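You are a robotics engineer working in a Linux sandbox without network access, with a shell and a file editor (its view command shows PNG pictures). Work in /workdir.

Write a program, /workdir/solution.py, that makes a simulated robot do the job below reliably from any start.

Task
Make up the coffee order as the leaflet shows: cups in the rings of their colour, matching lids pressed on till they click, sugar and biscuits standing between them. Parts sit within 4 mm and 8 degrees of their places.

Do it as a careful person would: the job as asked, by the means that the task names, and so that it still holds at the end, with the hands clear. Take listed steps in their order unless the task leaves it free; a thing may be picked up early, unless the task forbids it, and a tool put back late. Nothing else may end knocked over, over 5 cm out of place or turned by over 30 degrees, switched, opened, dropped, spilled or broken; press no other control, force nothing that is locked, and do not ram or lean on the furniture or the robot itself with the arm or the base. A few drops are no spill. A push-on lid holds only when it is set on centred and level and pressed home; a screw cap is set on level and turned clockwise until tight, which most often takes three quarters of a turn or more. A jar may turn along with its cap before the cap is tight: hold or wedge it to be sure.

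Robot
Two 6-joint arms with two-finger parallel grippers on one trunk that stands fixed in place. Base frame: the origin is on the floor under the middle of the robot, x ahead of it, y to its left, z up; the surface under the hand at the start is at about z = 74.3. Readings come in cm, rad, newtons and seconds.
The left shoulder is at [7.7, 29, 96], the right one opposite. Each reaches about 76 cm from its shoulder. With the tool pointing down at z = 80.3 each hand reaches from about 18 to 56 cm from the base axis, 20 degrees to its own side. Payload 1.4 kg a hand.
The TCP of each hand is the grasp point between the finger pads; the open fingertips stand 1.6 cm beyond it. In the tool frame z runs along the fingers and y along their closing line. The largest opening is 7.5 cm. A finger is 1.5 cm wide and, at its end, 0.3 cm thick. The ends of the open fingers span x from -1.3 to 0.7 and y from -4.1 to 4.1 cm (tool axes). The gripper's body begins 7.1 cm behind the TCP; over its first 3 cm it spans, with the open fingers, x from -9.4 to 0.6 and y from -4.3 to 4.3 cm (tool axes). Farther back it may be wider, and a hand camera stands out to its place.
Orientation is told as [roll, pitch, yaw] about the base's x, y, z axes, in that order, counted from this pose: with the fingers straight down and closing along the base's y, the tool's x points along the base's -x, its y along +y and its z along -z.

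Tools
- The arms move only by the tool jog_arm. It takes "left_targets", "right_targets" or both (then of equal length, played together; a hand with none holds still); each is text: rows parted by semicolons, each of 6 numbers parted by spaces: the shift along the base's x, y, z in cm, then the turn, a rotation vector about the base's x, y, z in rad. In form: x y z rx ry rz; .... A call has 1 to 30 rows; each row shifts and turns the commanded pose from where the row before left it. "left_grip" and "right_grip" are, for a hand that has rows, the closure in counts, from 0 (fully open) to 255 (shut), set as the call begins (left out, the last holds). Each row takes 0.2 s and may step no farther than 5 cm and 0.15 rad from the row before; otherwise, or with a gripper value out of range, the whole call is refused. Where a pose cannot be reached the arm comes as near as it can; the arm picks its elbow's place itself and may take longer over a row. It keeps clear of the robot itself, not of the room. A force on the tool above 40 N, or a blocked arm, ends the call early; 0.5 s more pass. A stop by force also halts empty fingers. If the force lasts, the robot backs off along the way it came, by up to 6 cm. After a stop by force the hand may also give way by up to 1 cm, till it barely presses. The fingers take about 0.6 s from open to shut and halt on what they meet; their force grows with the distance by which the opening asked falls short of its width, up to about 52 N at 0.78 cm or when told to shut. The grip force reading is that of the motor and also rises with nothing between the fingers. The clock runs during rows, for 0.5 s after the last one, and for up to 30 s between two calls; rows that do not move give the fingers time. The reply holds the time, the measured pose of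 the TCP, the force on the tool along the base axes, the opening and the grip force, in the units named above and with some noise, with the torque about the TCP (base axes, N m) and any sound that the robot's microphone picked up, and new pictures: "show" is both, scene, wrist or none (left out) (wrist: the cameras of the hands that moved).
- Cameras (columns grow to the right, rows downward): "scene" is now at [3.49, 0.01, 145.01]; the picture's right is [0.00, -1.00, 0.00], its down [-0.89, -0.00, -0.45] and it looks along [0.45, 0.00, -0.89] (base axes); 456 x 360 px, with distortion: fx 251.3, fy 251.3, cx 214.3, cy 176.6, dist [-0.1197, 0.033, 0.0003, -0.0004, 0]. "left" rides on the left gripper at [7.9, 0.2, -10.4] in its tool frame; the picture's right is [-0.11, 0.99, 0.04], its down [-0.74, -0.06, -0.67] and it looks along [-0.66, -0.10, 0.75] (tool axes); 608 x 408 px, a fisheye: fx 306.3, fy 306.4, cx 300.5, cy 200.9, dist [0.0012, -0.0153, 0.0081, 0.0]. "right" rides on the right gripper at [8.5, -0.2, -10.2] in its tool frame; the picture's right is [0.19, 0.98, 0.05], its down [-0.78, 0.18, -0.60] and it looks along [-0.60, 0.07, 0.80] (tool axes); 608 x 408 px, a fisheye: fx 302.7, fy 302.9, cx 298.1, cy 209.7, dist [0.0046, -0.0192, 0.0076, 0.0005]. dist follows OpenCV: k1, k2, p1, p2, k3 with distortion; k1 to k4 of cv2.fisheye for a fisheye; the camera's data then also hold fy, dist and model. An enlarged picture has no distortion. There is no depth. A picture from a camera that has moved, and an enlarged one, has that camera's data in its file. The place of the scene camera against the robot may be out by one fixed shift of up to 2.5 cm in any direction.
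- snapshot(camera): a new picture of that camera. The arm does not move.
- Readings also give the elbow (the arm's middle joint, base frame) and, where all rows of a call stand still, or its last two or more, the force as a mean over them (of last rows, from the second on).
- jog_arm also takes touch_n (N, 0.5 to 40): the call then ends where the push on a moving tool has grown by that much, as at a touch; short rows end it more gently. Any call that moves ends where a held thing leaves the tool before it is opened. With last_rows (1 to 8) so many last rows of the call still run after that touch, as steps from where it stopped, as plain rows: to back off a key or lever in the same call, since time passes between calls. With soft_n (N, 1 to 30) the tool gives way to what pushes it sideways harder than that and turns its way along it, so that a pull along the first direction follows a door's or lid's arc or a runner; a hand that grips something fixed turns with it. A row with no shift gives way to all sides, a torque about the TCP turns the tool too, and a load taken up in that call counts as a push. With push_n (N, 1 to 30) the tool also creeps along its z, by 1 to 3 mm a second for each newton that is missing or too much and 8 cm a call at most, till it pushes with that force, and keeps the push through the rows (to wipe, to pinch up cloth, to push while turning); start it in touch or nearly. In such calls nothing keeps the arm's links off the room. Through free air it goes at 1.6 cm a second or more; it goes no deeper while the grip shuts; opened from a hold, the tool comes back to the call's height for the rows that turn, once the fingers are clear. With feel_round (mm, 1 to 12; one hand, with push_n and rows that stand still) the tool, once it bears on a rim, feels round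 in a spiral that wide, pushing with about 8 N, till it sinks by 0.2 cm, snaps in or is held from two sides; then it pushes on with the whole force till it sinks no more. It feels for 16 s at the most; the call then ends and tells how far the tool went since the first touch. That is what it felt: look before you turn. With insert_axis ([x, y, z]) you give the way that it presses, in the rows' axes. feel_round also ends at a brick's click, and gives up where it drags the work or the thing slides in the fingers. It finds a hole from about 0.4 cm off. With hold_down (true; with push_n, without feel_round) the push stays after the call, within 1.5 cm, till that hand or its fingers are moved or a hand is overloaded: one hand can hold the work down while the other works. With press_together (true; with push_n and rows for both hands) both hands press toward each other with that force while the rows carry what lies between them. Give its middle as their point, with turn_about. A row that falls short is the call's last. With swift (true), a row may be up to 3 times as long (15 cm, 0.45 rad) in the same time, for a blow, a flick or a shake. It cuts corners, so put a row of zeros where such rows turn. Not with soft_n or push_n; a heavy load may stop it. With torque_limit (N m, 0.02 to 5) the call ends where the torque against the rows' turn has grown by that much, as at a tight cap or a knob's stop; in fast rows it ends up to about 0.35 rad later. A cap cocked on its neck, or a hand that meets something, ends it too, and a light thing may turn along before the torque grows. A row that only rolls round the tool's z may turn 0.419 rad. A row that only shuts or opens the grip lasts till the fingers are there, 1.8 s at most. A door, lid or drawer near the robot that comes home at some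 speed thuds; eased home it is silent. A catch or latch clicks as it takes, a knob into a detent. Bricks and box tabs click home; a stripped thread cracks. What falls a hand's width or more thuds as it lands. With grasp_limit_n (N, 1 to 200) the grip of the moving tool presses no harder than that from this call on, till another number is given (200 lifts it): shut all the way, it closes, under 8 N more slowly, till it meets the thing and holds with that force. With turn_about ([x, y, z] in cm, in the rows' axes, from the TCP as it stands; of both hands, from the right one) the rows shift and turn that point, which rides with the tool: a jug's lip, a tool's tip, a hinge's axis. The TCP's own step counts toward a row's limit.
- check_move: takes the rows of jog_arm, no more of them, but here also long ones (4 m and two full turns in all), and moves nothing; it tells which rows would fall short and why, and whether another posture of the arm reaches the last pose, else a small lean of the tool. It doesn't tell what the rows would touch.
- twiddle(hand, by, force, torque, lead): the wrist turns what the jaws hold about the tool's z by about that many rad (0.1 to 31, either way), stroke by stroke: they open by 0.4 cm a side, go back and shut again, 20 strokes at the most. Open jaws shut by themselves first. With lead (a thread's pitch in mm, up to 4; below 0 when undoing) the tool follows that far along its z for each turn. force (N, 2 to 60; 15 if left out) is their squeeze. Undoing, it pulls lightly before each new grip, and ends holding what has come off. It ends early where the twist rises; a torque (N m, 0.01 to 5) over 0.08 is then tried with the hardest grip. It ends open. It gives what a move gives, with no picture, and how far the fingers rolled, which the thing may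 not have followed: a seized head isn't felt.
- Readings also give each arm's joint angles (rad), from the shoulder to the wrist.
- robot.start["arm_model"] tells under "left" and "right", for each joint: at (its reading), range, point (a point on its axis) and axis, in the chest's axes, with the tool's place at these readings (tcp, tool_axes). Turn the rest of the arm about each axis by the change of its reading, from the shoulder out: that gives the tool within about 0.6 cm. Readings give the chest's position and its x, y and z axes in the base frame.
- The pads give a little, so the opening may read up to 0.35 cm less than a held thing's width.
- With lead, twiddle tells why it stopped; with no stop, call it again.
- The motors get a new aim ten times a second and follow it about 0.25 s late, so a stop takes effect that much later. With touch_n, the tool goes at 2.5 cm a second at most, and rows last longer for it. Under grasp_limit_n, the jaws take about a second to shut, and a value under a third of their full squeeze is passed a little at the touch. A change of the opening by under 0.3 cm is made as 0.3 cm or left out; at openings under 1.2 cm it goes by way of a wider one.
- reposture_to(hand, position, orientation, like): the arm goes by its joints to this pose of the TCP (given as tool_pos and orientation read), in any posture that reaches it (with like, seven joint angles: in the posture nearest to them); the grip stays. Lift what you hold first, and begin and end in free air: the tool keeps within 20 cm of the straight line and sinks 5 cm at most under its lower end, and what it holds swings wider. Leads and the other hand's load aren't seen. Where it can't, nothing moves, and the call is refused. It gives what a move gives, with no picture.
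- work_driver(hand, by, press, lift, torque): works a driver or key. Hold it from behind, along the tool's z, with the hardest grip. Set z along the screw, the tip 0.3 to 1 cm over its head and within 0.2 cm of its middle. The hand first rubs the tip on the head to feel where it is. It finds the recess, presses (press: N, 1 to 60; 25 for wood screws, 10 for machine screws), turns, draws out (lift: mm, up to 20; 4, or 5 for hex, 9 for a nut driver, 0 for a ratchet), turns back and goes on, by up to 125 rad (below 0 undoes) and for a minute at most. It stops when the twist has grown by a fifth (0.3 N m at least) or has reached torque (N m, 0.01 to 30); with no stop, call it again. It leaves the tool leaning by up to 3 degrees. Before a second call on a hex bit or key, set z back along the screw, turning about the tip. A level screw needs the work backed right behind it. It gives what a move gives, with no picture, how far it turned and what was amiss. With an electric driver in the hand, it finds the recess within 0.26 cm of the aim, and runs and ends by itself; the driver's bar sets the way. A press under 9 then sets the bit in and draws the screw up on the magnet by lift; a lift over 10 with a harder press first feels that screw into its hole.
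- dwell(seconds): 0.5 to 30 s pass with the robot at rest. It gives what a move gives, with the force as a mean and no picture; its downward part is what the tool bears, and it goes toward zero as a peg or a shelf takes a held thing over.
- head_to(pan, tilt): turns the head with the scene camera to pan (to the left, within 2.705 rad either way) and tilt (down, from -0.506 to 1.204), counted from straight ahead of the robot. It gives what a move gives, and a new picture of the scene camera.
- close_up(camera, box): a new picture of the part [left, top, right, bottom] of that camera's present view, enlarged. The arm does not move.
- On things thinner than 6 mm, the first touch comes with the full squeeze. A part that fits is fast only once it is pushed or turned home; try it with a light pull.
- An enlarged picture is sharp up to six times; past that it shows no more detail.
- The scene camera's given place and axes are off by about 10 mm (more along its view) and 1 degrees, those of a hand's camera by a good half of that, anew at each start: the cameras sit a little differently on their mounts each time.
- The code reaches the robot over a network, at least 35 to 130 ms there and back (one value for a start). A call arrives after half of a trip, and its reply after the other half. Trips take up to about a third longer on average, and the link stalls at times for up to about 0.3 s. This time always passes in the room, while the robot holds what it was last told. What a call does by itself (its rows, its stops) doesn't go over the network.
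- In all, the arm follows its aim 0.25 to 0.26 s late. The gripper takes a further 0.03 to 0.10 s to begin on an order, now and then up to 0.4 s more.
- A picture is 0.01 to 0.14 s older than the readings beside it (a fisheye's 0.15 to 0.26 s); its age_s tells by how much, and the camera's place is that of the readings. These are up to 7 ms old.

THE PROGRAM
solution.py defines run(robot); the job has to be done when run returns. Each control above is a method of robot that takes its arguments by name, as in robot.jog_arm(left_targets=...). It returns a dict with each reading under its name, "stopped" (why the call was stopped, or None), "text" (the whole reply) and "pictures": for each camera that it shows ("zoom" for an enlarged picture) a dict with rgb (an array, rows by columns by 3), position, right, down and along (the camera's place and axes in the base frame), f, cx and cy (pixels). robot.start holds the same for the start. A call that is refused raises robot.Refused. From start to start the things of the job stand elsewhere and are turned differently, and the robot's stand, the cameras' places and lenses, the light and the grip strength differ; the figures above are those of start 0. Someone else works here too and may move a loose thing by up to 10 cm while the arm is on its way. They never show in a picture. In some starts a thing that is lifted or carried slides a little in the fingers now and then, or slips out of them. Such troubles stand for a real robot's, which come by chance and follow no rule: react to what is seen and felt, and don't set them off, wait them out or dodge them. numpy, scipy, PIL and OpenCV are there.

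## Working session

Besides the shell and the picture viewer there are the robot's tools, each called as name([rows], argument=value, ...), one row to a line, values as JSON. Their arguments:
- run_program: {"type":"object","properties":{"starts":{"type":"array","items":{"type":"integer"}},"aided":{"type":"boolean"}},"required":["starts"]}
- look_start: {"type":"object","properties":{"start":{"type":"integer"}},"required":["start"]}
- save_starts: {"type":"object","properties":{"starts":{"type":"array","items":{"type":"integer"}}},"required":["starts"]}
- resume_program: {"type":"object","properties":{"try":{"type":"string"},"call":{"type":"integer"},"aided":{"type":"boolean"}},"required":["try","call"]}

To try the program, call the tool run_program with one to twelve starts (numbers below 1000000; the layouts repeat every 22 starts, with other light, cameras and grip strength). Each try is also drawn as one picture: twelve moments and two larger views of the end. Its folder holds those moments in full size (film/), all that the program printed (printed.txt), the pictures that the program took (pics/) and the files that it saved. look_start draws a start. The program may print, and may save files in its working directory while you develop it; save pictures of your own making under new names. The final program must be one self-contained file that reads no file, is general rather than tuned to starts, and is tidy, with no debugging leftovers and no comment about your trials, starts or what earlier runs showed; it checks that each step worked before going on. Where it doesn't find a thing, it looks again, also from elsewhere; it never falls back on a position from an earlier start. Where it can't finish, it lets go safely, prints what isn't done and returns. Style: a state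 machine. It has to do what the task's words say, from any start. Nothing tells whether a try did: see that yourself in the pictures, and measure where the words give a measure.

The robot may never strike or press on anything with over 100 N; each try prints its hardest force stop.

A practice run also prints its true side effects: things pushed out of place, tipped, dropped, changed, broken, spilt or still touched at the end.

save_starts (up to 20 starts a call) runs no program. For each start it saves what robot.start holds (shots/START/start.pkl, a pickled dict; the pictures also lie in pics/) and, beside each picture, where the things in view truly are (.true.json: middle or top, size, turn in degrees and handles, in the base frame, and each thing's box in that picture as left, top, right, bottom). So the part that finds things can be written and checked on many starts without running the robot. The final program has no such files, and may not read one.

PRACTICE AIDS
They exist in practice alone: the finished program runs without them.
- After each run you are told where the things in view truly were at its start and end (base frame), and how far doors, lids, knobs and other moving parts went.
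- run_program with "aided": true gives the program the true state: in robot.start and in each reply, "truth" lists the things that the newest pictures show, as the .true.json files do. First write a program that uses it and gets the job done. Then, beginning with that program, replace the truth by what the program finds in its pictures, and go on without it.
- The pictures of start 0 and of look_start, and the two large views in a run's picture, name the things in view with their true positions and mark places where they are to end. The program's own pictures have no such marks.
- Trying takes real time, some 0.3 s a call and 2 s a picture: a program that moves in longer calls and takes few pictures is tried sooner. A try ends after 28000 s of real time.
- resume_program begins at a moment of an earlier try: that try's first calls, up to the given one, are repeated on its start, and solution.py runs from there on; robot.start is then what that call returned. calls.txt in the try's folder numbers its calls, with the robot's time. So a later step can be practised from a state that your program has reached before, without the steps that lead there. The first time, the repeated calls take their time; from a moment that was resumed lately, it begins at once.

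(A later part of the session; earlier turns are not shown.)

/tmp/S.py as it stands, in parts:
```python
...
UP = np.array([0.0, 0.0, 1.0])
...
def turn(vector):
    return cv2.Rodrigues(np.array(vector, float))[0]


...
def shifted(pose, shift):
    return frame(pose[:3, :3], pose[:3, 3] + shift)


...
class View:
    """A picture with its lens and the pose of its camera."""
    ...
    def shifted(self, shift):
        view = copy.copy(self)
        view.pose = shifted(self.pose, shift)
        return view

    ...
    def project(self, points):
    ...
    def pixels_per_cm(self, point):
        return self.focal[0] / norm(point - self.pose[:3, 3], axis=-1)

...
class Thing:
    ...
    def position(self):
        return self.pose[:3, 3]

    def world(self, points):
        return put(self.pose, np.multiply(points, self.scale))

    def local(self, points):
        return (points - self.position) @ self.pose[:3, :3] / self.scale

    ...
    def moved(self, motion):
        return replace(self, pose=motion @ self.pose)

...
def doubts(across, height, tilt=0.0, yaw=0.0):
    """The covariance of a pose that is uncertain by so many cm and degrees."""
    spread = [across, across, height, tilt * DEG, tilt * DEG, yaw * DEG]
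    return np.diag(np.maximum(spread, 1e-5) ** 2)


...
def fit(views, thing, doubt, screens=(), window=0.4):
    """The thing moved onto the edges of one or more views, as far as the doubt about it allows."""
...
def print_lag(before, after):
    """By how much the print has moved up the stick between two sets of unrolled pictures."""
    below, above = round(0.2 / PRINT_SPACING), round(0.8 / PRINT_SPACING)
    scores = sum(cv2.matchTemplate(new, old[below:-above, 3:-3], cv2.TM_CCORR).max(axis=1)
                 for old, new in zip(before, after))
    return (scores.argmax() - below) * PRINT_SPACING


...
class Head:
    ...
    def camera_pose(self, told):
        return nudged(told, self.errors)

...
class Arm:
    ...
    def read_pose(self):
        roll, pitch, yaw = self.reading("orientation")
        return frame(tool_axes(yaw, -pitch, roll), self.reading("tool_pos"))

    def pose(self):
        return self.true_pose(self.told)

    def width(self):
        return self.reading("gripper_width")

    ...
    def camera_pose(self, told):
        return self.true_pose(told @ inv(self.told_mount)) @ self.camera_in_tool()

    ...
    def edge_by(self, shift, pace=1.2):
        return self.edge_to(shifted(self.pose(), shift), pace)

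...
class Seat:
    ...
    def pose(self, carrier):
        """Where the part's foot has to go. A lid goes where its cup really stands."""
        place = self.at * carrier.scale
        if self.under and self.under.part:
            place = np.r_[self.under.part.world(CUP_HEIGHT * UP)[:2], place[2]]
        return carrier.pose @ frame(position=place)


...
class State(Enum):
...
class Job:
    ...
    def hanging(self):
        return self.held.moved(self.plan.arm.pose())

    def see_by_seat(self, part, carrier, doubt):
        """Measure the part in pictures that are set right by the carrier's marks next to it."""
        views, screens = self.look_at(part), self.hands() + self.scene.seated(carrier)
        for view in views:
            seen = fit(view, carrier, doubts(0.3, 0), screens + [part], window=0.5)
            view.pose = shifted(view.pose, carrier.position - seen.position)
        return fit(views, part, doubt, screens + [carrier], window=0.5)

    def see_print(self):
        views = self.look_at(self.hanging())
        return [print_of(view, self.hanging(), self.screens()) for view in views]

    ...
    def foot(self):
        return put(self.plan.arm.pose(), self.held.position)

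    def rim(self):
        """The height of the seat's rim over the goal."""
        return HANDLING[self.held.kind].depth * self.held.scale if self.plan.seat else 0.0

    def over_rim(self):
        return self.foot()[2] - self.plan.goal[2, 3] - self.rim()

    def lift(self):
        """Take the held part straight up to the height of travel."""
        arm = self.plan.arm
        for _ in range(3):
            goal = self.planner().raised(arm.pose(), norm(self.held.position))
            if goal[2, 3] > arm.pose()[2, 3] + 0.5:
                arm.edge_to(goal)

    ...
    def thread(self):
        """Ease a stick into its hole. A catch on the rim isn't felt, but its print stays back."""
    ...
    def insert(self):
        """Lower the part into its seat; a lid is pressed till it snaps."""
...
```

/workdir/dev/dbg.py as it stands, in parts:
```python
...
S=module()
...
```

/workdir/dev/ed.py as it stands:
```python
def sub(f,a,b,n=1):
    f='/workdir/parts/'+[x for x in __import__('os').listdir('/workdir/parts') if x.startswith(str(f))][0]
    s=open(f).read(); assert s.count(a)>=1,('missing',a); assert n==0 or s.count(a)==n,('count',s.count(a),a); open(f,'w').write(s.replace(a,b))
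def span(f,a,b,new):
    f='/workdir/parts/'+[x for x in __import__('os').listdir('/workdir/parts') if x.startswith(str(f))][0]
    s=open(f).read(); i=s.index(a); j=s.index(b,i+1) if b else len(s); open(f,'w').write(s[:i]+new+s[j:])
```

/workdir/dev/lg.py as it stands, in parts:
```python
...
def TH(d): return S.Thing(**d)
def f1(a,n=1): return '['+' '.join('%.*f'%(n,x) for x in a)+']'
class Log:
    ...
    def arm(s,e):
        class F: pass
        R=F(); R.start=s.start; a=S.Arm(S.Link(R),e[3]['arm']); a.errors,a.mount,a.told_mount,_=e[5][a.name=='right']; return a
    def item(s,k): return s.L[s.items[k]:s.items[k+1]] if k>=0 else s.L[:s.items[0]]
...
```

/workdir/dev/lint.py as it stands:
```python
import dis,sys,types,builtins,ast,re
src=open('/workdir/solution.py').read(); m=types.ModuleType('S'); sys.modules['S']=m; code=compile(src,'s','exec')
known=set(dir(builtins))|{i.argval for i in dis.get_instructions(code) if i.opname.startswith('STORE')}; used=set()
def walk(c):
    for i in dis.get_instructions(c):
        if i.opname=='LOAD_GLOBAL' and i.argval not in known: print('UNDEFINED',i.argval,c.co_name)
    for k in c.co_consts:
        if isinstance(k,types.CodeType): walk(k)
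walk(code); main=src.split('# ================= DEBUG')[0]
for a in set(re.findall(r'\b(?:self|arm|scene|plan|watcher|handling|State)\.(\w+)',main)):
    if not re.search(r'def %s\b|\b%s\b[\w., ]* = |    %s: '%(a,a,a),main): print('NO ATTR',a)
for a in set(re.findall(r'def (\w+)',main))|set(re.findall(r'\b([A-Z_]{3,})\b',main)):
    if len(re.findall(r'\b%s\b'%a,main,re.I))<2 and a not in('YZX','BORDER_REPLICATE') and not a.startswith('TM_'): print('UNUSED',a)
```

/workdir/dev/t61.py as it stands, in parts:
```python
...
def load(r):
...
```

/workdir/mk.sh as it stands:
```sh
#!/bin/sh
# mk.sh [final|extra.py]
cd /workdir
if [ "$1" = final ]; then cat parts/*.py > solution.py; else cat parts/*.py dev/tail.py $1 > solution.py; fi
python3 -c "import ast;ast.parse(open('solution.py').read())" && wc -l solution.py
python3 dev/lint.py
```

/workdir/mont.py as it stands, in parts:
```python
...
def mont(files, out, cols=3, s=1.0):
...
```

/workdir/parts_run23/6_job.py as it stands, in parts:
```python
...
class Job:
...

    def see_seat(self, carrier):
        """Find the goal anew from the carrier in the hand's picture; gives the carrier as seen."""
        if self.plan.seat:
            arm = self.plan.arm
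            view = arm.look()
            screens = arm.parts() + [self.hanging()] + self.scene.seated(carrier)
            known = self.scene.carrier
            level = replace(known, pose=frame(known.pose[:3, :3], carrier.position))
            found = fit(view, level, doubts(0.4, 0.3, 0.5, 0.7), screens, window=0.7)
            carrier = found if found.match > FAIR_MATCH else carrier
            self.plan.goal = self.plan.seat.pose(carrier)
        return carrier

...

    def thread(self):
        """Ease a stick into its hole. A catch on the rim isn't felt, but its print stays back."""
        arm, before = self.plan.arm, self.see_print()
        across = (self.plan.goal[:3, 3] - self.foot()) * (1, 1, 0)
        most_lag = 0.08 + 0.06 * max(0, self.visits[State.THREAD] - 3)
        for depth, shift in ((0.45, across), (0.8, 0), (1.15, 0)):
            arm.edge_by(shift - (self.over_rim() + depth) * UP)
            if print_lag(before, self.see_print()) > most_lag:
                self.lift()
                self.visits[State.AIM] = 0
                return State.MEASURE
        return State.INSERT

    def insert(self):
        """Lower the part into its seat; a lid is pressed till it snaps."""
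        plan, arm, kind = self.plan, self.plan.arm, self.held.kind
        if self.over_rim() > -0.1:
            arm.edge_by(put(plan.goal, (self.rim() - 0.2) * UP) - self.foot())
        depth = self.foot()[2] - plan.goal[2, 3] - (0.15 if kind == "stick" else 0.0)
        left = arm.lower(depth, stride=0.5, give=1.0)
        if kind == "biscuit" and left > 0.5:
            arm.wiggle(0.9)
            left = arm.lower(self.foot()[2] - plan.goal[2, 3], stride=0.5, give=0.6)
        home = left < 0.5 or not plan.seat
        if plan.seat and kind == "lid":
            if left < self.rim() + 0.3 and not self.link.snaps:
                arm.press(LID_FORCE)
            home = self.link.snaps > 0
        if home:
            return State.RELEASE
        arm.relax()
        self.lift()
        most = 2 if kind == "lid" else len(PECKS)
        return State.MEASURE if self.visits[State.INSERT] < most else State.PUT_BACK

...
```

View /workdir/v/a.png

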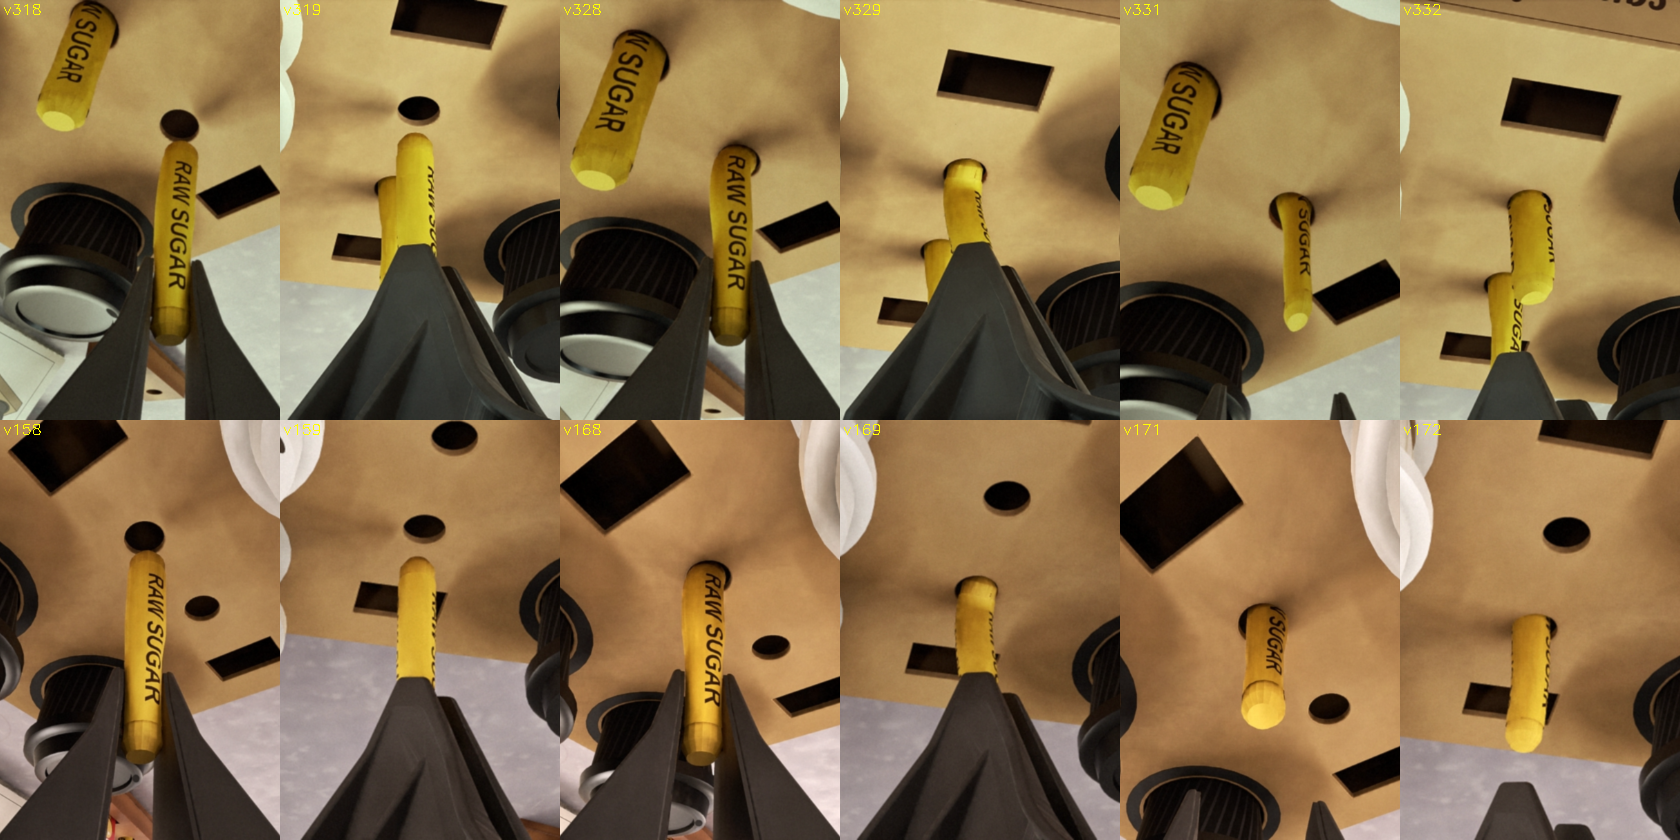

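```bash
cd /workdir/dev && export OMP_NUM_THREADS=1 && rm -f chkcup.pkl /tmp/held.pkl /tmp/hc_*.pkl && cat > t82.py <<'E'
from lg import *
D=[]; F=[]
for d in sorted(glob.glob('/workdir/runs/0*/log.pkl')):
    r,s=re.match(r'.*/(\d+)_start(\d+)/',d).groups()
    if int(r)<18: continue
    g=Log('%s:%s'%(r,s))
    for k in range(len(g.items)-1):
        I=g.item(k)
        if 'stick' not in I[0][3]['part']['name']: continue
        a=g.arm(I[0]); h=a.name; car=TH(I[0][4]); cur=None; T=None; lastfit=None; cfits=[]; rd=None
        def rel(T,P):
            c=[t for t in T if t['name']=='cup carrier']; ss=[t for t in T if 'stick' in t['name']]
            if not c or not ss: return None
            t=min(ss,key=lambda t:S.norm(P[:2]-car.position[:2]+c[0]['centre'][:2]-t['centre'][:2])); sc=c[0]['size'][0]/24.4
            q=S.turn(-np.radians(c[0]['yaw'])*S.UP)@(np.array(t['centre'])-c[0]['centre'])
            return np.r_[q[0],abs(q[1])-2.1*sc,q[2]-2.6*sc,t['top_z']-c[0]['centre'][2]-6.3*sc,2*(t['top_z']-t['centre'][2])-7.4*sc]
        for e in I:
            if e[0]=='state':
                st=e[2]
                if st=='thread': cur=dict(id='%s:%s#%d'%(r,s,k),state=e,steps=[],fit=lastfit,cfits=cfits[-6:],tool_at_fit=tool_at_fit); D.append(cur)
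                elif cur and 'next' not in cur: cur['next']=st
                if st=='check' and cur: cur['end']=rel(T,a.pose()[:3,3]+1.5*a.pose()[:3,2]); F.append((cur['id'],cur['end']))
            elif e[0]=='call':
                T=e[4].get('truth',T); n=e[1]
                if h+'_tool_pos' in e[4]: rd=a.link.readings=e[4]; a.told=a.read_pose()
            elif e[0]=='fit' and e[3]['name']=='held stick' and e[5]['match']>.45: lastfit=e; tool_at_fit=a.pose()
            elif e[0]=='fit' and e[3]['name']=='carrier': cfits.append(e)
            elif e[0]=='print':
                ids=[i for i,(c,p) in g.V.items() if c in(n-1,n)]
                cur['steps'].append(dict(lag=e[2],views=[g.V[i][1] for i in ids],truth=rel(T,a.pose()[:3,3]+1.5*a.pose()[:3,2]),tool=a.pose(),width=a.width(),poses=[a.camera_pose(S.View(dict(g.V[ids[0]][1],rgb=np.zeros((4,4,3)))).told)]))
pickle.dump(D,open('/tmp/thr.pkl','wb'))
A=np.array([f for _,f in F if f is not None]); print(len(D),len(A))
for c in A.T: print(np.quantile(c,[0,.02,.1,.5,.9,.98,1]))
for d in D:
    if d.get('end') is not None and (S.norm(d['end'][:3])>.22 or d['end'][3]<-.2 or d['steps'][-1]['truth'][4]<-.25): print(d['id'],f1(d['end'],2),[round(s['lag'],2) for s in d['steps']],f1([s['truth'][4] for s in d['steps']]))
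E
python3 t82.py | sed 's/np.float64//g'
```

```text
153 100
[-0.27 -0.17 -0.1  -0.02  0.06  0.1   0.17]
[-0.16 -0.15 -0.09  0.    0.11  0.15  0.3 ]
[-0.3  -0.16 -0.06  0.02  0.1   0.1   0.1 ]
[-0.6  -0.27 -0.14  0.02  0.1   0.1   0.1 ]
[-0.6  -0.25 -0.21  0.    0.05  0.06  0.15]
018:112#12 [-0.10 0.05 -0.11 -0.24 -0.25] [(0.06), (0.03), (0.06)] [-0.3 -0.1 -0.1]
020:155#11 [0.08 0.13 -0.16 -0.26 -0.21] [(0.0), (0.0), (0.0)] [-0.0 -0.0 -0.0]
021:163#8 [-0.27 -0.16 -0.08 -0.05 0.06] [(-0.03), (-0.03), (-0.03)] [0.1 0.1 0.1]
022:180#9 [-0.11 0.18 -0.10 -0.10 -0.00] [(-0.03), (-0.06), (-0.06)] [0.0 0.2 0.2]
023:205#9 [0.17 -0.00 -0.20 -0.30 -0.20] [(0.03), (0.06), (-0.03)] [0.0 -0.2 -0.4]
023:95#9 [0.02 0.30 -0.30 -0.60 -0.60] [(0.06), (0.06), (0.0)] [-0.2 -0.4 -0.6]
```

```bash
cd /workdir/dev && export OMP_NUM_THREADS=1 && sed -i "s/tool_at_fit=tool_at_fit); D.append/tool_at_fit=tool_at_fit,told2=lastfit[7] and S.View(dict(g.V[lastfit[7][0][0]][1],rgb=np.zeros((4,4,3)))).told); D.append/" t82.py && python3 t82.py >/dev/null; cat > t83.py <<'E'
from lg import *
from dataclasses import replace
from multiprocessing import Pool
D=pickle.load(open('/tmp/thr.pkl','rb'))
def V(p):
    if isinstance(p['rgb'],bytes): p=dict(p,rgb=cv2.imdecode(np.frombuffer(p['rgb'],np.uint8),1))
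    return S.View(p)
def setup(d,s):
    e=d['fit']; sc=[TH(t) for t in e[4]]; car=sc[-1]; sc=sc[:-1]
    if car.name!='carrier' or not e[7] or len(s['views'])!=2: return None
    M=s['tool']@S.inv(d['tool_at_fit']); part=TH(e[5]).moved(M)
    i=3*(d['state'][3]['arm']=='right'); sc[i:i+3]=[t.moved(M) for t in sc[i:i+3]]
    views=[V(p) for p in s['views']]; views[0].pose=s['poses'][0]; views[1].pose=e[7][0][1]@S.inv(d['told2'])@views[1].told
    for v in views:
        seen=S.fit(v,car,S.doubts(.3,0),sc+[part],window=.5); v.pose=S.shifted(v.pose,car.position-seen.position)
    hole=car.world(np.r_[d['state'][3]['seat'][:2],3])
    return views,part,car,sc,hole
def one(i):
    d=D[i]; R=[]
    for j,s in enumerate(d['steps']):
        x=setup(d,s)
        if not x or s['truth'] is None: continue
        views,part,car,sc,hole=x
        f=S.fit(views,part,S.doubts(.15,.01,2),sc+[car],window=.5)
        def at(t,h): return t.world((t.local(hole)[2]+h)*S.UP)[:2]-hole[:2]
        R.append((i,j,s['truth'][4],s['lag'],f.match,S.norm(at(f,0)),S.norm(at(f,1)),S.norm(at(part,0))))
    return R
if __name__=='__main__':
    with Pool(2) as P: A=np.array(sum(P.map(one,range(len(D)),4),[]))
    pickle.dump(A,open('/tmp/thrA.pkl','wb'))
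    for j in range(3):
      for nm,m in (('free',A[:,2]>-.15),('short',A[:,2]<=-.15)):
        B=A[m&(A[:,1]==j)]; print(j,nm,len(B))
        for c,l in zip(B[:,3:].T,('lag','match','at0','at1','pred')): print('    ',l,np.quantile(c,[0,.1,.5,.9,.98,1]))
    for r in A:
        d=D[int(r[0])]
        if d['next']=='insert' and (r[5]>.17 or r[4]<.6 or r[2]<-.25): print(d['id'],f1(r,2),f1(d['end'],2) if d.get('end') is not None else '')
E
python3 t83.py
```

```text
0 free 135
     lag [-0.21 -0.03  0.    0.12  0.19  0.27]
     match [0.54 0.75 0.86 0.96 1.   1.  ]
     at0 [0.01 0.02 0.06 0.12 0.19 0.21]
     at1 [0.01 0.02 0.07 0.13 0.19 0.24]
     pred [0.02 0.04 0.12 0.26 0.35 0.42]
0 short 18
     lag [0.03 0.06 0.18 0.33 0.6  0.66]
     match [0.58 0.61 0.84 0.91 0.95 0.96]
     at0 [0.03 0.03 0.07 0.18 0.22 0.23]
     at1 [0.04 0.04 0.07 0.18 0.22 0.23]
     pred [0.05 0.12 0.19 0.34 0.38 0.4 ]
1 free 101
     lag [-0.12 -0.03  0.    0.03  0.09  0.69]
     match [0.51 0.71 0.87 0.96 1.   1.  ]
     at0 [0.01 0.03 0.08 0.14 0.19 0.29]
     at1 [0.01 0.03 0.08 0.15 0.22 0.29]
     pred [0.01 0.05 0.12 0.26 0.32 0.36]
1 short 9
     lag [-0.03  0.02  0.06  0.52  0.73  0.78]
     match [0.6  0.68 0.82 0.89 0.94 0.96]
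     at0 [0.01 0.04 0.1  0.23 0.25 0.26]
     at1 [0.02 0.04 0.13 0.23 0.28 0.3 ]
     pred [0.05 0.07 0.23 0.34 0.43 0.46]
2 free 98
     lag [-0.21 -0.03  0.    0.03  0.06  0.09]
     match [0.44 0.73 0.87 0.97 1.   1.  ]
     at0 [0.01 0.02 0.06 0.13 0.19 0.21]
     at1 [0.01 0.03 0.07 0.14 0.19 0.24]
     pred [0.01 0.04 0.11 0.24 0.38 0.5 ]
2 short 4
     lag [-0.03 -0.02  0.03  0.23  0.29  0.3 ]
     match [0.53 0.58 0.72 0.82 0.84 0.85]
     at0 [0.05 0.1  0.22 0.27 0.29 0.29]
     at1 [0.07 0.13 0.27 0.3  0.31 0.31]
     pred [0.06 0.08 0.24 0.41 0.43 0.44]
018:112#12 [10.00 0.00 -0.25 0.06 0.62 0.12 0.12 0.23] [-0.10 0.05 -0.11 -0.24 -0.25]
018:112#12 [10.00 1.00 -0.05 0.03 0.70 0.19 0.22 0.31] [-0.10 0.05 -0.11 -0.24 -0.25]
018:5#9 [30.00 2.00 0.19 0.03 0.54 0.13 0.14 0.12] [-0.07 0.01 0.04 -0.06 -0.21]
021:160#10 [61.00 0.00 0.22 0.06 0.79 0.18 0.19 0.26] [-0.05 0.03 0.05 0.06 0.02]
021:8#8 [82.00 0.00 0.05 -0.21 0.89 0.21 0.24 0.42] [-0.17 -0.03 -0.09 -0.16 -0.15]
021:8#8 [82.00 1.00 -0.15 -0.09 0.91 0.19 0.23 0.27] [-0.17 -0.03 -0.09 -0.16 -0.15]
021:8#8 [82.00 2.00 0.05 -0.15 0.84 0.19 0.20 0.50] [-0.17 -0.03 -0.09 -0.16 -0.15]
021:90#10 [86.00 1.00 -0.05 -0.06 0.77 0.17 0.19 0.30] [-0.00 -0.05 -0.01 -0.14 -0.25]
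022:95#12 [119.00 2.00 0.20 0.00 0.83 0.21 0.24 0.09] [-0.04 -0.00 0.10 0.10 0.00]
023:198#9 [124.00 0.00 0.02 0.00 0.56 0.02 0.03 0.07] [0.03 -0.06 0.04 -0.05 -0.18]
023:198#9 [124.00 1.00 0.02 0.00 0.51 0.04 0.05 0.09] [0.03 -0.06 0.04 -0.05 -0.18]
023:198#9 [124.00 2.00 0.02 0.00 0.44 0.01 0.02 0.10] [0.03 -0.06 0.04 -0.05 -0.18]
023:204#13 [139.00 2.00 0.02 0.06 0.89 0.18 0.19 0.26] [-0.03 -0.07 0.05 0.06 0.02]
023:205#9 [140.00 2.00 -0.40 -0.03 0.76 0.23 0.27 0.14] [0.17 -0.00 -0.20 -0.30 -0.20]
023:95#8 [150.00 0.00 0.00 -0.06 0.80 0.20 0.21 0.27] [-0.02 0.10 0.00 -0.10 -0.20]
023:95#8 [150.00 1.00 0.00 -0.06 0.93 0.19 0.19 0.24] [-0.02 0.10 0.00 -0.10 -0.20]
023:95#8 [150.00 2.00 0.00 -0.21 0.84 0.19 0.19 0.37] [-0.02 0.10 0.00 -0.10 -0.20]
023:95#9 [152.00 1.00 -0.40 0.06 0.82 0.10 0.13 0.18] [0.02 0.30 -0.30 -0.60 -0.60]
023:95#9 [152.00 2.00 -0.60 0.00 0.69 0.22 0.26 0.34] [0.02 0.30 -0.30 -0.60 -0.60]
```

```bash
cd /workdir/dev && export OMP_NUM_THREADS=1 && cat > t84.py <<'E'
from t83 import *
A=pickle.load(open('/tmp/thrA.pkl','rb')); R=[]
for i,d in enumerate(D):
    B=A[A[:,0]==i]
    if d['next']=='insert' and len(B)==3: R.append((B[2,6]+B[:,3].max(),B[2,6],B[:,3].max(),B[2,2],d['id'],i))
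R.sort(reverse=True)
for r in R[:10]: print(f1(r[:4],2),r[4:])
print(np.unique([round(r[2],2) for r in R],return_counts=True))
# catch rate against predicted offset at first step
P=np.array([(A[A[:,0]==i][0,7],d['next']!='insert') for i,d in enumerate(D) if (A[:,0]==i).any()])
for lo,hi in((0,.08),(.08,.13),(.13,.2),(.2,.5)): m=(P[:,0]>=lo)&(P[:,0]<hi); print(lo,hi,m.sum(),'%.2f'%P[m,1].mean())
ims=[]
for r in R[:6]:
    d=D[r[5]]; views,part,car,sc,hole=setup(d,d['steps'][2]); f=S.fit(views,part,S.doubts(.15,.01,2),sc+[car],window=.5)
    for v in views:
        c=v.project(hole+.8*S.UP); k=v.pixels_per_cm(hole); I=np.clip(v.rgb,0,255).astype(np.uint8)[...,::-1]; z=260/(4*k)
        ims.append(cv2.warpAffine(I,np.array([[z,0,130-z*c[0]],[0,z,130-z*c[1]]]),(260,260),flags=cv2.INTER_CUBIC))
mont(ims,'/workdir/v/a.png',6)
E
python3 t84.py
```

```text
[0.33 0.27 0.06 -0.40] ('023:205#9', 140)
[0.32 0.26 0.06 -0.60] ('023:95#9', 152)
[0.25 0.19 0.06 0.02] ('023:204#13', 139)
[0.24 0.24 0.00 0.20] ('022:95#12', 119)
[0.18 0.12 0.06 0.02] ('021:160#10', 61)
[0.17 0.17 0.00 0.22] ('022:176#9', 97)
[0.17 0.14 0.03 0.19] ('018:5#9', 30)
[0.17 0.11 0.06 0.22] ('023:198#8', 120)
[0.16 0.16 0.00 -0.07] ('023:201#9', 132)
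[0.16 0.10 0.06 0.20] ('023:202#10', 134)
(array([-0.09, -0.06, -0.03,  0.  ,  0.03,  0.06]), array([ 3,  2,  9, 57, 14, 15]))
0 0.08 41 0.12
0.08 0.13 32 0.22
0.13 0.2 43 0.49
0.2 0.5 37 0.54
```

View /workdir/v/a.png

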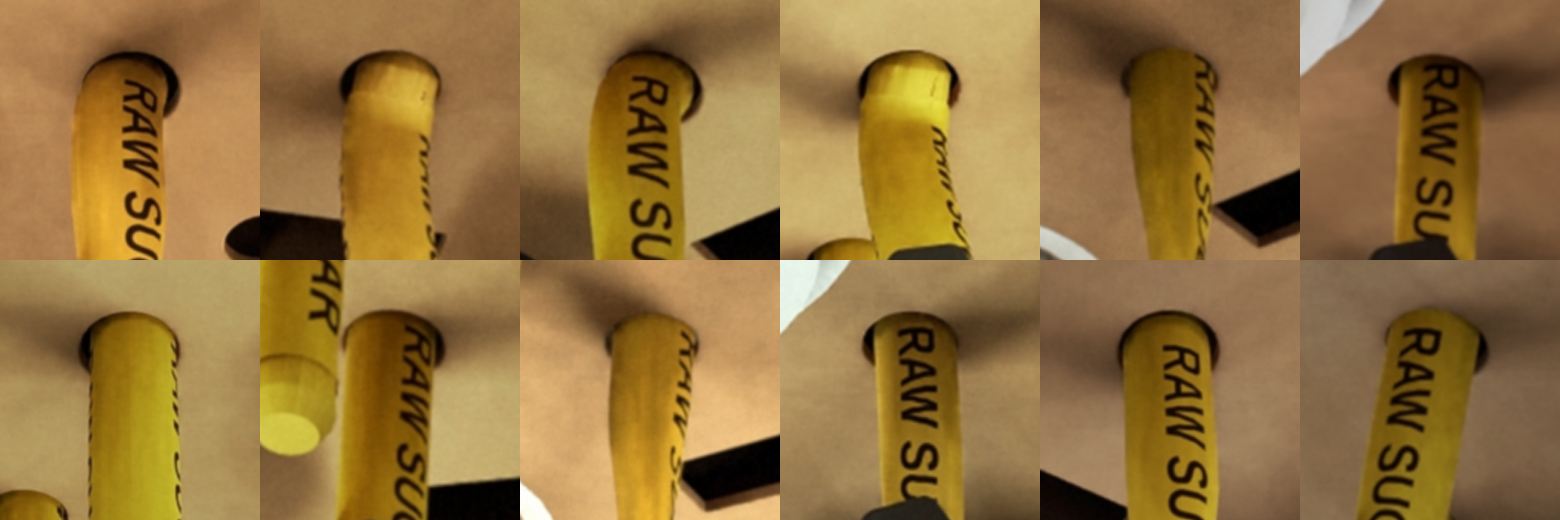

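```bash
cd /workdir/dev && python3 - <<'E'
from ed import *
span(6,'    def thread(self):','    def insert(self):','''    def thread(self):
        """Ease a stick into its hole. A catch on the rim isn't felt, but then the stick's print
        stays back, or the stick bulges aside."""
        arm, before = self.plan.arm, self.see_print()
        across = (self.plan.goal[:3, 3] - self.foot()) * (1, 1, 0)
        leeway = 0.06 * max(0, self.visits[State.THREAD] - 3)
        for depth, shift in ((0.45, across), (0.8, 0), (1.15, 0)):
            arm.edge_by(shift - (self.over_rim() + depth) * UP)
            if caught := print_lag(before, self.see_print()) > 0.08 + leeway:
                break
        if not caught and self.see_bulge() < 0.2 + leeway:
            return State.INSERT
        self.lift()
        self.visits[State.AIM] = 0
        return State.MEASURE

''')
sub(6,'''    def see_seat(self, carrier):''','''    def see_bulge(self):
        """How far the stick stands aside from its hole, a little over the rim."""
        carrier = self.see_seat(self.scene.carrier)
        found = self.see_by_seat(self.hanging(), carrier, doubts(0.15, 0.01, 2))
        return norm((found.world((1 - self.over_rim()) * UP) - self.plan.goal[:3, 3])[:2])

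    def see_seat(self, carrier):''')
E
cd .. && ./mk.sh 2>&1 | tr '\n' ' '; awk 'length>100' parts/*.py
```

```text
2183 solution.py NO ATTR mean UNUSED ZYZ UNUSED MORPH_CLOSE UNUSED INTER_LINEAR UNUSED MORPH_OPEN 
```

run_program(starts=[95,205,227,249,220,223,225,228], aided=true)

```text
start 95: the program ran to its end; ended at 1050 s after 825 calls; force stops 0; side effects: none; picture: runs/024_start95/film.png
truly, at the start (base frame, cm): cup carrier middle [33.3, 4.8, 75.2], turned -177.0 degrees; black piccolo cup middle [21.8, 23.5, 76.8], turned -96.0 degrees; black piccolo cup middle [36.4, 20.4, 76.8], turned -83.0 degrees; white piccolo cup middle [29.4, -17.5, 76.8], turned -80.0 degrees; white piccolo cup middle [37.9, -16.8, 76.8], turned -120.0 degrees; wrapped biscuit middle [52.6, 25.4, 77.9], turned 76.0 degrees; sugar stick middle [54.0, 31.2, 78.0]; wrapped biscuit middle [47.4, -26.0, 77.9], turned 75.0 degrees; sugar stick middle [45.9, -31.8, 78.0]; black piccolo lid middle [31.6, 36.1, 74.5], turned -142.0 degrees; black piccolo lid middle [44.2, 33.3, 74.5], turned -65.0 degrees; white piccolo lid middle [26.0, -31.3, 74.5], turned -13.0 degrees; white piccolo lid middle [34.9, -34.8, 74.5], turned 41.0 degrees; sugar caddy middle [53.3, 28.1, 75.0], turned -104.0 degrees; leaflet middle [66.2, 0.4, 87.9], turned -100.0 degrees; sugar caddy middle [46.7, -28.7, 75.0], turned -105.0 degrees
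truly, at the end (base frame, cm): cup carrier middle [33.7, 4.9, 75.1], turned -178.0 degrees; black piccolo cup middle [41.7, 0.5, 77.1], turned -105.0 degrees; black piccolo cup middle [41.5, 9.7, 77.2], turned -104.0 degrees; white piccolo cup middle [25.7, 9.2, 77.2], turned -41.0 degrees; white piccolo cup middle [26.1, 0.1, 77.1], turned -71.0 degrees; wrapped biscuit middle [33.9, -1.3, 77.7], turned 2.0 degrees; sugar stick middle [33.8, 2.7, 77.8]; wrapped biscuit middle [33.5, 11.2, 77.7], turned -178.0 degrees; sugar stick middle [33.5, 7.0, 77.8]; black piccolo lid middle [41.7, 0.5, 80.6], turned 134.0 degrees; black piccolo lid middle [41.5, 9.7, 80.6], turned -104.0 degrees; white piccolo lid middle [26.1, 0.1, 80.6], turned 111.0 degrees; white piccolo lid middle [25.7, 9.2, 80.6], turned 116.0 degrees; sugar caddy middle [46.7, -28.7, 75.0], turned -105.0 degrees
The order is made up.
calls 825 views 358 real 1886 cpu 79

start 205: the program ran to its end; ended at 947 s after 674 calls; force stops 0; side effects: none; picture: runs/024_start205/film.png
truly, at the start (base frame, cm): cup carrier middle [33.3, 4.8, 75.2], turned -177.0 degrees; black piccolo cup middle [21.8, 23.5, 76.8], turned -96.0 degrees; black piccolo cup middle [36.4, 20.4, 76.8], turned -83.0 degrees; white piccolo cup middle [29.4, -17.5, 76.8], turned -80.0 degrees; white piccolo cup middle [37.9, -16.8, 76.8], turned -120.0 degrees; wrapped biscuit middle [52.6, 25.4, 77.9], turned 76.0 degrees; sugar stick middle [54.1, 31.2, 78.0]; wrapped biscuit middle [47.4, -26.0, 77.9], turned 75.0 degrees; sugar stick middle [45.9, -31.8, 78.0]; black piccolo lid middle [31.6, 36.1, 74.5], turned -142.0 degrees; black piccolo lid middle [44.2, 33.3, 74.5], turned -65.0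 degrees; white piccolo lid middle [25.9, -31.3, 74.5], turned -13.0 degrees; white piccolo lid middle [34.9, -34.8, 74.5], turned 41.0 degrees; sugar caddy middle [53.3, 28.1, 75.0], turned -104.0 degrees; leaflet middle [66.2, 0.4, 87.9], turned -100.0 degrees; sugar caddy middle [46.7, -28.7, 75.0], turned -105.0 degrees
truly, at the end (base frame, cm): cup carrier middle [33.6, 4.9, 75.1], turned -178.0 degrees; black piccolo cup middle [41.6, 0.6, 77.1], turned 159.0 degrees; black piccolo cup middle [41.1, 9.7, 77.2], turned -97.0 degrees; white piccolo cup middle [25.8, 9.4, 77.1], turned -89.0 degrees; white piccolo cup middle [26.1, 0.1, 77.1], turned -63.0 degrees; wrapped biscuit middle [33.8, -1.2, 77.7], turned 2.0 degrees; sugar stick middle [33.7, 2.7, 77.8]; wrapped biscuit middle [33.4, 11.1, 77.7], turned -178.0 degrees; sugar stick middle [33.5, 7.0, 77.8]; black piccolo lid middle [41.6, 0.6, 80.6], turned 148.0 degrees; black piccolo lid middle [41.1, 9.7, 80.6], turned -100.0 degrees; white piccolo lid middle [25.8, 9.4, 80.6], turned 86.0 degrees; white piccolo lid middle [26.1, 0.1, 80.6], turned 101.0 degrees; sugar caddy middle [46.7, -28.7, 75.0], turned -105.0 degrees
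The order is made up.
calls 674 views 266 real 1570 cpu 83

start 227: the program ran to its end; ended at 1062 s after 738 calls; force stops 1, the hardest at 40 N; side effects: none; picture: runs/024_start227/film.png
truly, at the start (base frame, cm): cup carrier middle [33.3, 4.8, 75.2], turned -177.0 degrees; black piccolo cup middle [21.8, 23.5, 76.8], turned -96.0 degrees; black piccolo cup middle [36.4, 20.4, 76.8], turned -83.0 degrees; white piccolo cup middle [29.4, -17.5, 76.8], turned -80.0 degrees; white piccolo cup middle [37.9, -16.8, 76.8], turned -120.0 degrees; wrapped biscuit middle [52.6, 25.4, 77.9], turned 76.0 degrees; sugar stick middle [54.1, 31.2, 78.0]; wrapped biscuit middle [47.4, -26.0, 77.9], turned 75.0 degrees; sugar stick middle [45.9, -31.8, 78.0]; black piccolo lid middle [31.6, 36.1, 74.5], turned -142.0 degrees; black piccolo lid middle [44.2, 33.3, 74.5], turned -65.0 degrees; white piccolo lid middle [25.9, -31.3, 74.5], turned -13.0 degrees; white piccolo lid middle [34.9, -34.8, 74.5], turned 41.0 degrees; sugar caddy middle [46.7, -28.7, 75.0], turned -105.0 degrees; sugar caddy middle [53.3, 28.1, 75.0], turned -104.0 degrees; leaflet middle [66.2, 0.4, 87.9], turned -100.0 degrees
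truly, at the end (base frame, cm): cup carrier middle [33.6, 4.8, 75.1], turned -178.0 degrees; black piccolo cup middle [41.6, 0.4, 77.2], turned -101.0 degrees; black piccolo cup middle [41.4, 9.7, 77.1], turned -98.0 degrees; white piccolo cup middle [26.1, 0.0, 77.1], turned -58.0 degrees; white piccolo cup middle [25.8, 9.3, 77.1], turned -75.0 degrees; wrapped biscuit middle [33.8, -1.4, 77.7], turned 3.0 degrees; sugar stick middle [33.7, 2.6, 77.8]; wrapped biscuit middle [33.5, 11.1, 77.7], turned -179.0 degrees; sugar stick middle [33.3, 7.0, 77.5]; black piccolo lid middle [41.6, 0.4, 80.6], turned 148.0 degrees; black piccolo lid middle [41.4, 9.7, 80.6], turned -107.0 degrees; white piccolo lid middle [26.1, 0.0, 80.6], turned 112.0 degrees; white piccolo lid middle [25.8, 9.3, 80.6], turned 116.0 degrees; sugar caddy middle [46.7, -28.7, 75.0], turned -105.0 degrees
The order is made up.
calls 738 views 297 real 1796 cpu 100

start 249: the program ran to its end; ended at 1156 s after 830 calls; force stops 0; side effects: none; picture: runs/024_start249/film.png
truly, at the start (base frame, cm): cup carrier middle [33.3, 4.8, 75.2], turned -177.0 degrees; black piccolo cup middle [21.8, 23.5, 76.8], turned -96.0 degrees; black piccolo cup middle [36.4, 20.4, 76.8], turned -83.0 degrees; white piccolo cup middle [29.4, -17.5, 76.8], turned -80.0 degrees; white piccolo cup middle [37.9, -16.8, 76.8], turned -120.0 degrees; wrapped biscuit middle [52.6, 25.4, 77.9], turned 76.0 degrees; sugar stick middle [54.1, 31.2, 78.0]; wrapped biscuit middle [47.4, -26.0, 77.9], turned 75.0 degrees; sugar stick middle [45.9, -31.8, 78.0]; black piccolo lid middle [31.6, 36.1, 74.5], turned -142.0 degrees; black piccolo lid middle [44.2, 33.3, 74.5], turned -65.0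 degrees; white piccolo lid middle [25.9, -31.3, 74.5], turned -13.0 degrees; white piccolo lid middle [34.9, -34.8, 74.5], turned 41.0 degrees; sugar caddy middle [53.3, 28.1, 75.0], turned -104.0 degrees; sugar caddy middle [46.7, -28.7, 75.0], turned -105.0 degrees; leaflet middle [66.2, 0.4, 87.9], turned -100.0 degrees
truly, at the end (base frame, cm): cup carrier middle [33.5, 4.8, 75.1], turned -178.0 degrees; black piccolo cup middle [41.5, 0.3, 77.1], turned -109.0 degrees; black piccolo cup middle [41.4, 9.7, 77.1], turned -102.0 degrees; white piccolo cup middle [25.8, 0.1, 77.1], turned -57.0 degrees; white piccolo cup middle [25.5, 9.1, 77.1], turned -64.0 degrees; wrapped biscuit middle [33.8, -1.4, 77.7], turned 3.0 degrees; sugar stick middle [33.5, 6.8, 77.8]; wrapped biscuit middle [33.3, 10.9, 77.7], turned -178.0 degrees; sugar stick middle [33.6, 2.8, 77.7]; black piccolo lid middle [41.5, 0.3, 80.6], turned 153.0 degrees; black piccolo lid middle [41.4, 9.7, 80.6], turned -129.0 degrees; white piccolo lid middle [25.8, 0.1, 80.6], turned 93.0 degrees; white piccolo lid middle [25.5, 9.1, 80.6], turned 108.0 degrees; sugar caddy middle [46.7, -28.7, 75.0], turned -105.0 degrees
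The order is made up.
calls 830 views 349 real 1950 cpu 110

start 220: the program ran to its end; ended at 938 s after 661 calls; force stops 0; side effects: none; picture: runs/024_start220/film.png
truly, at the start (base frame, cm): cup carrier middle [36.4, -2.5, 75.8], turned -16.0 degrees; black piccolo cup middle [26.2, 21.5, 77.4], turned -111.0 degrees; black piccolo cup middle [38.2, 18.6, 77.4], turned -131.0 degrees; white piccolo cup middle [30.1, -21.4, 77.4], turned -76.0 degrees; white piccolo cup middle [40.7, -23.2, 77.4], turned -111.0 degrees; wrapped biscuit middle [55.5, 23.0, 78.6], turned 103.0 degrees; sugar stick middle [54.1, 29.0, 78.7]; wrapped biscuit middle [54.0, -27.8, 78.6], turned 73.0 degrees; sugar stick middle [53.1, -33.9, 78.7]; black piccolo lid middle [34.5, 34.2, 75.1], turned -78.0 degrees; black piccolo lid middle [45.3, 30.6, 75.1], turned -50.0 degrees; white piccolo lid middle [25.1, -34.5, 75.1], turned -20.0 degrees; white piccolo lid middle [36.5, -37.2, 75.1], turned 7.0 degrees; sugar caddy middle [53.6, -30.7, 75.6], turned -99.0 degrees; sugar caddy middle [54.8, 25.8, 75.6], turned -77.0 degrees; leaflet middle [67.3, -2.8, 87.7], turned -99.0 degrees
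truly, at the end (base frame, cm): cup carrier middle [36.7, -2.6, 75.8], turned -15.0 degrees; black piccolo cup middle [27.9, -5.2, 77.9], turned -128.0 degrees; black piccolo cup middle [30.3, 4.0, 77.9], turned -173.0 degrees; white piccolo cup middle [45.6, -0.3, 77.9], turned -80.0 degrees; white piccolo cup middle [43.3, -9.3, 77.9], turned -88.0 degrees; wrapped biscuit middle [35.0, -8.8, 78.4], turned -14.0 degrees; sugar stick middle [36.1, -4.6, 78.5]; wrapped biscuit middle [38.3, 3.5, 78.4], turned 165.0 degrees; sugar stick middle [37.2, -0.6, 78.5]; black piccolo lid middle [30.3, 4.0, 81.3], turned -145.0 degrees; black piccolo lid middle [27.9, -5.2, 81.3], turned -101.0 degrees; white piccolo lid middle [45.6, -0.3, 81.3], turned 38.0 degrees; white piccolo lid middle [43.3, -9.3, 81.3], turned 56.0 degrees
The order is made up.
calls 661 views 263 real 1554 cpu 73

start 223: the program ran to its end; ended at 967 s after 704 calls; force stops 0; side effects: none; picture: runs/024_start223/film.png
truly, at the start (base frame, cm): cup carrier middle [42.6, 0.1, 75.3], turned -175.0 degrees; black piccolo cup middle [36.1, 23.3, 76.8], turned -85.0 degrees; black piccolo cup middle [59.6, 15.6, 76.8], turned -60.0 degrees; white piccolo cup middle [31.6, -16.5, 76.8], turned -106.0 degrees; white piccolo cup middle [43.8, -19.2, 76.8], turned -37.0 degrees; wrapped biscuit middle [64.9, 26.1, 77.9], turned 86.0 degrees; sugar stick middle [65.1, 31.8, 78.0]; wrapped biscuit middle [66.2, -17.5, 77.9], turned 66.0 degrees; sugar stick middle [63.8, -22.7, 78.0]; black piccolo lid middle [41.4, 37.2, 74.6], turned 138.0 degrees; black piccolo lid middle [50.1, 27.3, 74.6], turned -92.0 degrees; white piccolo lid middle [39.4, -34.4, 74.6], turned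 -22.0 degrees; white piccolo lid middle [56.0, -32.3, 74.6], turned 60.0 degrees; sugar caddy middle [65.0, 28.8, 75.1], turned -92.0 degrees
truly, at the end (base frame, cm): cup carrier middle [42.9, 0.2, 75.3], turned -176.0 degrees; black piccolo cup middle [49.8, 5.2, 77.2], turned -105.0 degrees; black piccolo cup middle [50.7, -3.7, 77.2], turned -83.0 degrees; white piccolo cup middle [35.2, 4.0, 77.2], turned -91.0 degrees; white piccolo cup middle [35.9, -4.7, 77.2], turned 0.0 degrees; wrapped biscuit middle [42.5, 6.2, 77.7], turned 4.0 degrees; sugar stick middle [43.0, -1.8, 77.8]; wrapped biscuit middle [43.4, -5.8, 77.7], turned -176.0 degrees; sugar stick middle [42.7, 2.1, 77.8]; black piccolo lid middle [49.8, 5.2, 80.5], turned 95.0 degrees; black piccolo lid middle [50.7, -3.7, 80.5], turned -124.0 degrees; white piccolo lid middle [35.2, 4.0, 80.5], turned 34.0 degrees; white piccolo lid middle [35.9, -4.7, 80.5], turned 99.0 degrees
The order is made up.
calls 704 views 299 real 1639 cpu 75

start 225: the program ran to its end; ended at 966 s after 669 calls; force stops 0; side effects: none; picture: runs/024_start225/film.png
truly, at the start (base frame, cm): cup carrier middle [46.0, 8.2, 75.1], turned 92.0 degrees; black piccolo cup middle [28.5, 25.2, 76.6], turned -66.0 degrees; black piccolo cup middle [36.9, 26.6, 76.6], turned -77.0 degrees; white piccolo cup middle [40.6, -18.8, 76.6], turned -69.0 degrees; white piccolo cup middle [50.0, -12.4, 76.6], turned -80.0 degrees; wrapped biscuit middle [61.6, 31.4, 77.7], turned 80.0 degrees; sugar stick middle [62.6, 37.1, 77.8]; wrapped biscuit middle [59.8, -23.6, 77.7], turned 107.0 degrees; sugar stick middle [61.4, -29.1, 77.8]; black piccolo lid middle [31.6, 39.0, 74.4], turned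 -94.0 degrees; black piccolo lid middle [48.5, 27.6, 74.4], turned -22.0 degrees; white piccolo lid middle [35.7, -28.1, 74.4], turned 22.0 degrees; white piccolo lid middle [51.4, -27.0, 74.4], turned 50.0 degrees; sugar caddy middle [62.1, 34.1, 74.9], turned -100.0 degrees; sugar caddy middle [60.5, -26.2, 74.9], turned -73.0 degrees
truly, at the end (base frame, cm): cup carrier middle [46.5, 8.5, 75.1], turned 92.0 degrees; black piccolo cup middle [51.1, 1.2, 77.0], turned -38.0 degrees; black piccolo cup middle [42.5, 1.0, 77.0], turned -115.0 degrees; white piccolo cup middle [42.1, 15.9, 77.0], turned -38.0 degrees; white piccolo cup middle [50.6, 16.0, 77.0], turned -53.0 degrees; wrapped biscuit middle [52.4, 8.7, 77.5], turned 93.0 degrees; sugar stick middle [48.5, 8.6, 77.6]; wrapped biscuit middle [40.7, 8.3, 77.5], turned 92.0 degrees; sugar stick middle [44.5, 8.5, 77.6]; black piccolo lid middle [51.1, 1.2, 80.2], turned -165.0 degrees; black piccolo lid middle [42.5, 1.0, 80.2], turned -64.0 degrees; white piccolo lid middle [42.1, 15.9, 80.2], turned 72.0 degrees; white piccolo lid middle [50.6, 16.0, 80.2], turned 87.0 degrees
The order is made up.
calls 669 views 270 real 1583 cpu 74

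start 228: the program ran to its end; ended at 994 s after 691 calls; force stops 0; side effects: none; picture: runs/024_start228/film.png
truly, at the start (base frame, cm): cup carrier middle [39.1, 3.1, 74.7], turned -96.0 degrees; black piccolo cup middle [30.8, 25.0, 76.4], turned 127.0 degrees; black piccolo cup middle [44.4, 24.6, 76.4], turned -85.0 degrees; white piccolo cup middle [32.4, -16.3, 76.4], turned -65.0 degrees; white piccolo cup middle [41.7, -16.9, 76.4], turned -10.0 degrees; wrapped biscuit middle [56.0, 30.4, 77.6], turned -94.0 degrees; sugar stick middle [55.8, 36.9, 77.7]; wrapped biscuit middle [53.6, -19.0, 77.6], turned 88.0 degrees; sugar stick middle [54.1, -25.4, 77.7]; black piccolo lid middle [31.1, 38.7, 73.9], turned -22.0 degrees; black piccolo lid middle [45.4, 35.1, 73.9], turned -58.0 degrees; white piccolo lid middle [27.4, -29.8, 73.9], turned 31.0 degrees; white piccolo lid middle [44.1, -33.7, 73.9], turned 52.0 degrees; sugar caddy middle [53.8, -22.0, 74.4], turned -86.0 degrees; sugar caddy middle [55.9, 33.4, 74.4], turned -88.0 degrees; leaflet middle [68.4, 2.9, 86.9], turned -90.0 degrees
truly, at the end (base frame, cm): cup carrier middle [39.4, 3.1, 74.6], turned -96.0 degrees; black piccolo cup middle [35.4, 11.9, 76.8], turned 127.0 degrees; black piccolo cup middle [45.1, 10.9, 76.8], turned -100.0 degrees; white piccolo cup middle [33.7, -4.7, 76.8], turned -55.0 degrees; white piccolo cup middle [43.3, -5.8, 76.8], turned 4.0 degrees; wrapped biscuit middle [46.0, 2.3, 77.3], turned -96.0 degrees; sugar stick middle [41.6, 2.8, 77.5]; wrapped biscuit middle [32.6, 4.0, 77.3], turned 84.0 degrees; sugar stick middle [37.1, 3.4, 77.5]; black piccolo lid middle [35.4, 11.9, 80.5], turned -90.0 degrees; black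 piccolo lid middle [45.1, 10.9, 80.5], turned -85.0 degrees; white piccolo lid middle [33.7, -4.7, 80.5], turned 14.0 degrees; white piccolo lid middle [43.3, -5.8, 80.5], turned 91.0 degrees
The order is made up.
calls 691 views 283 real 1679 cpu 71
```

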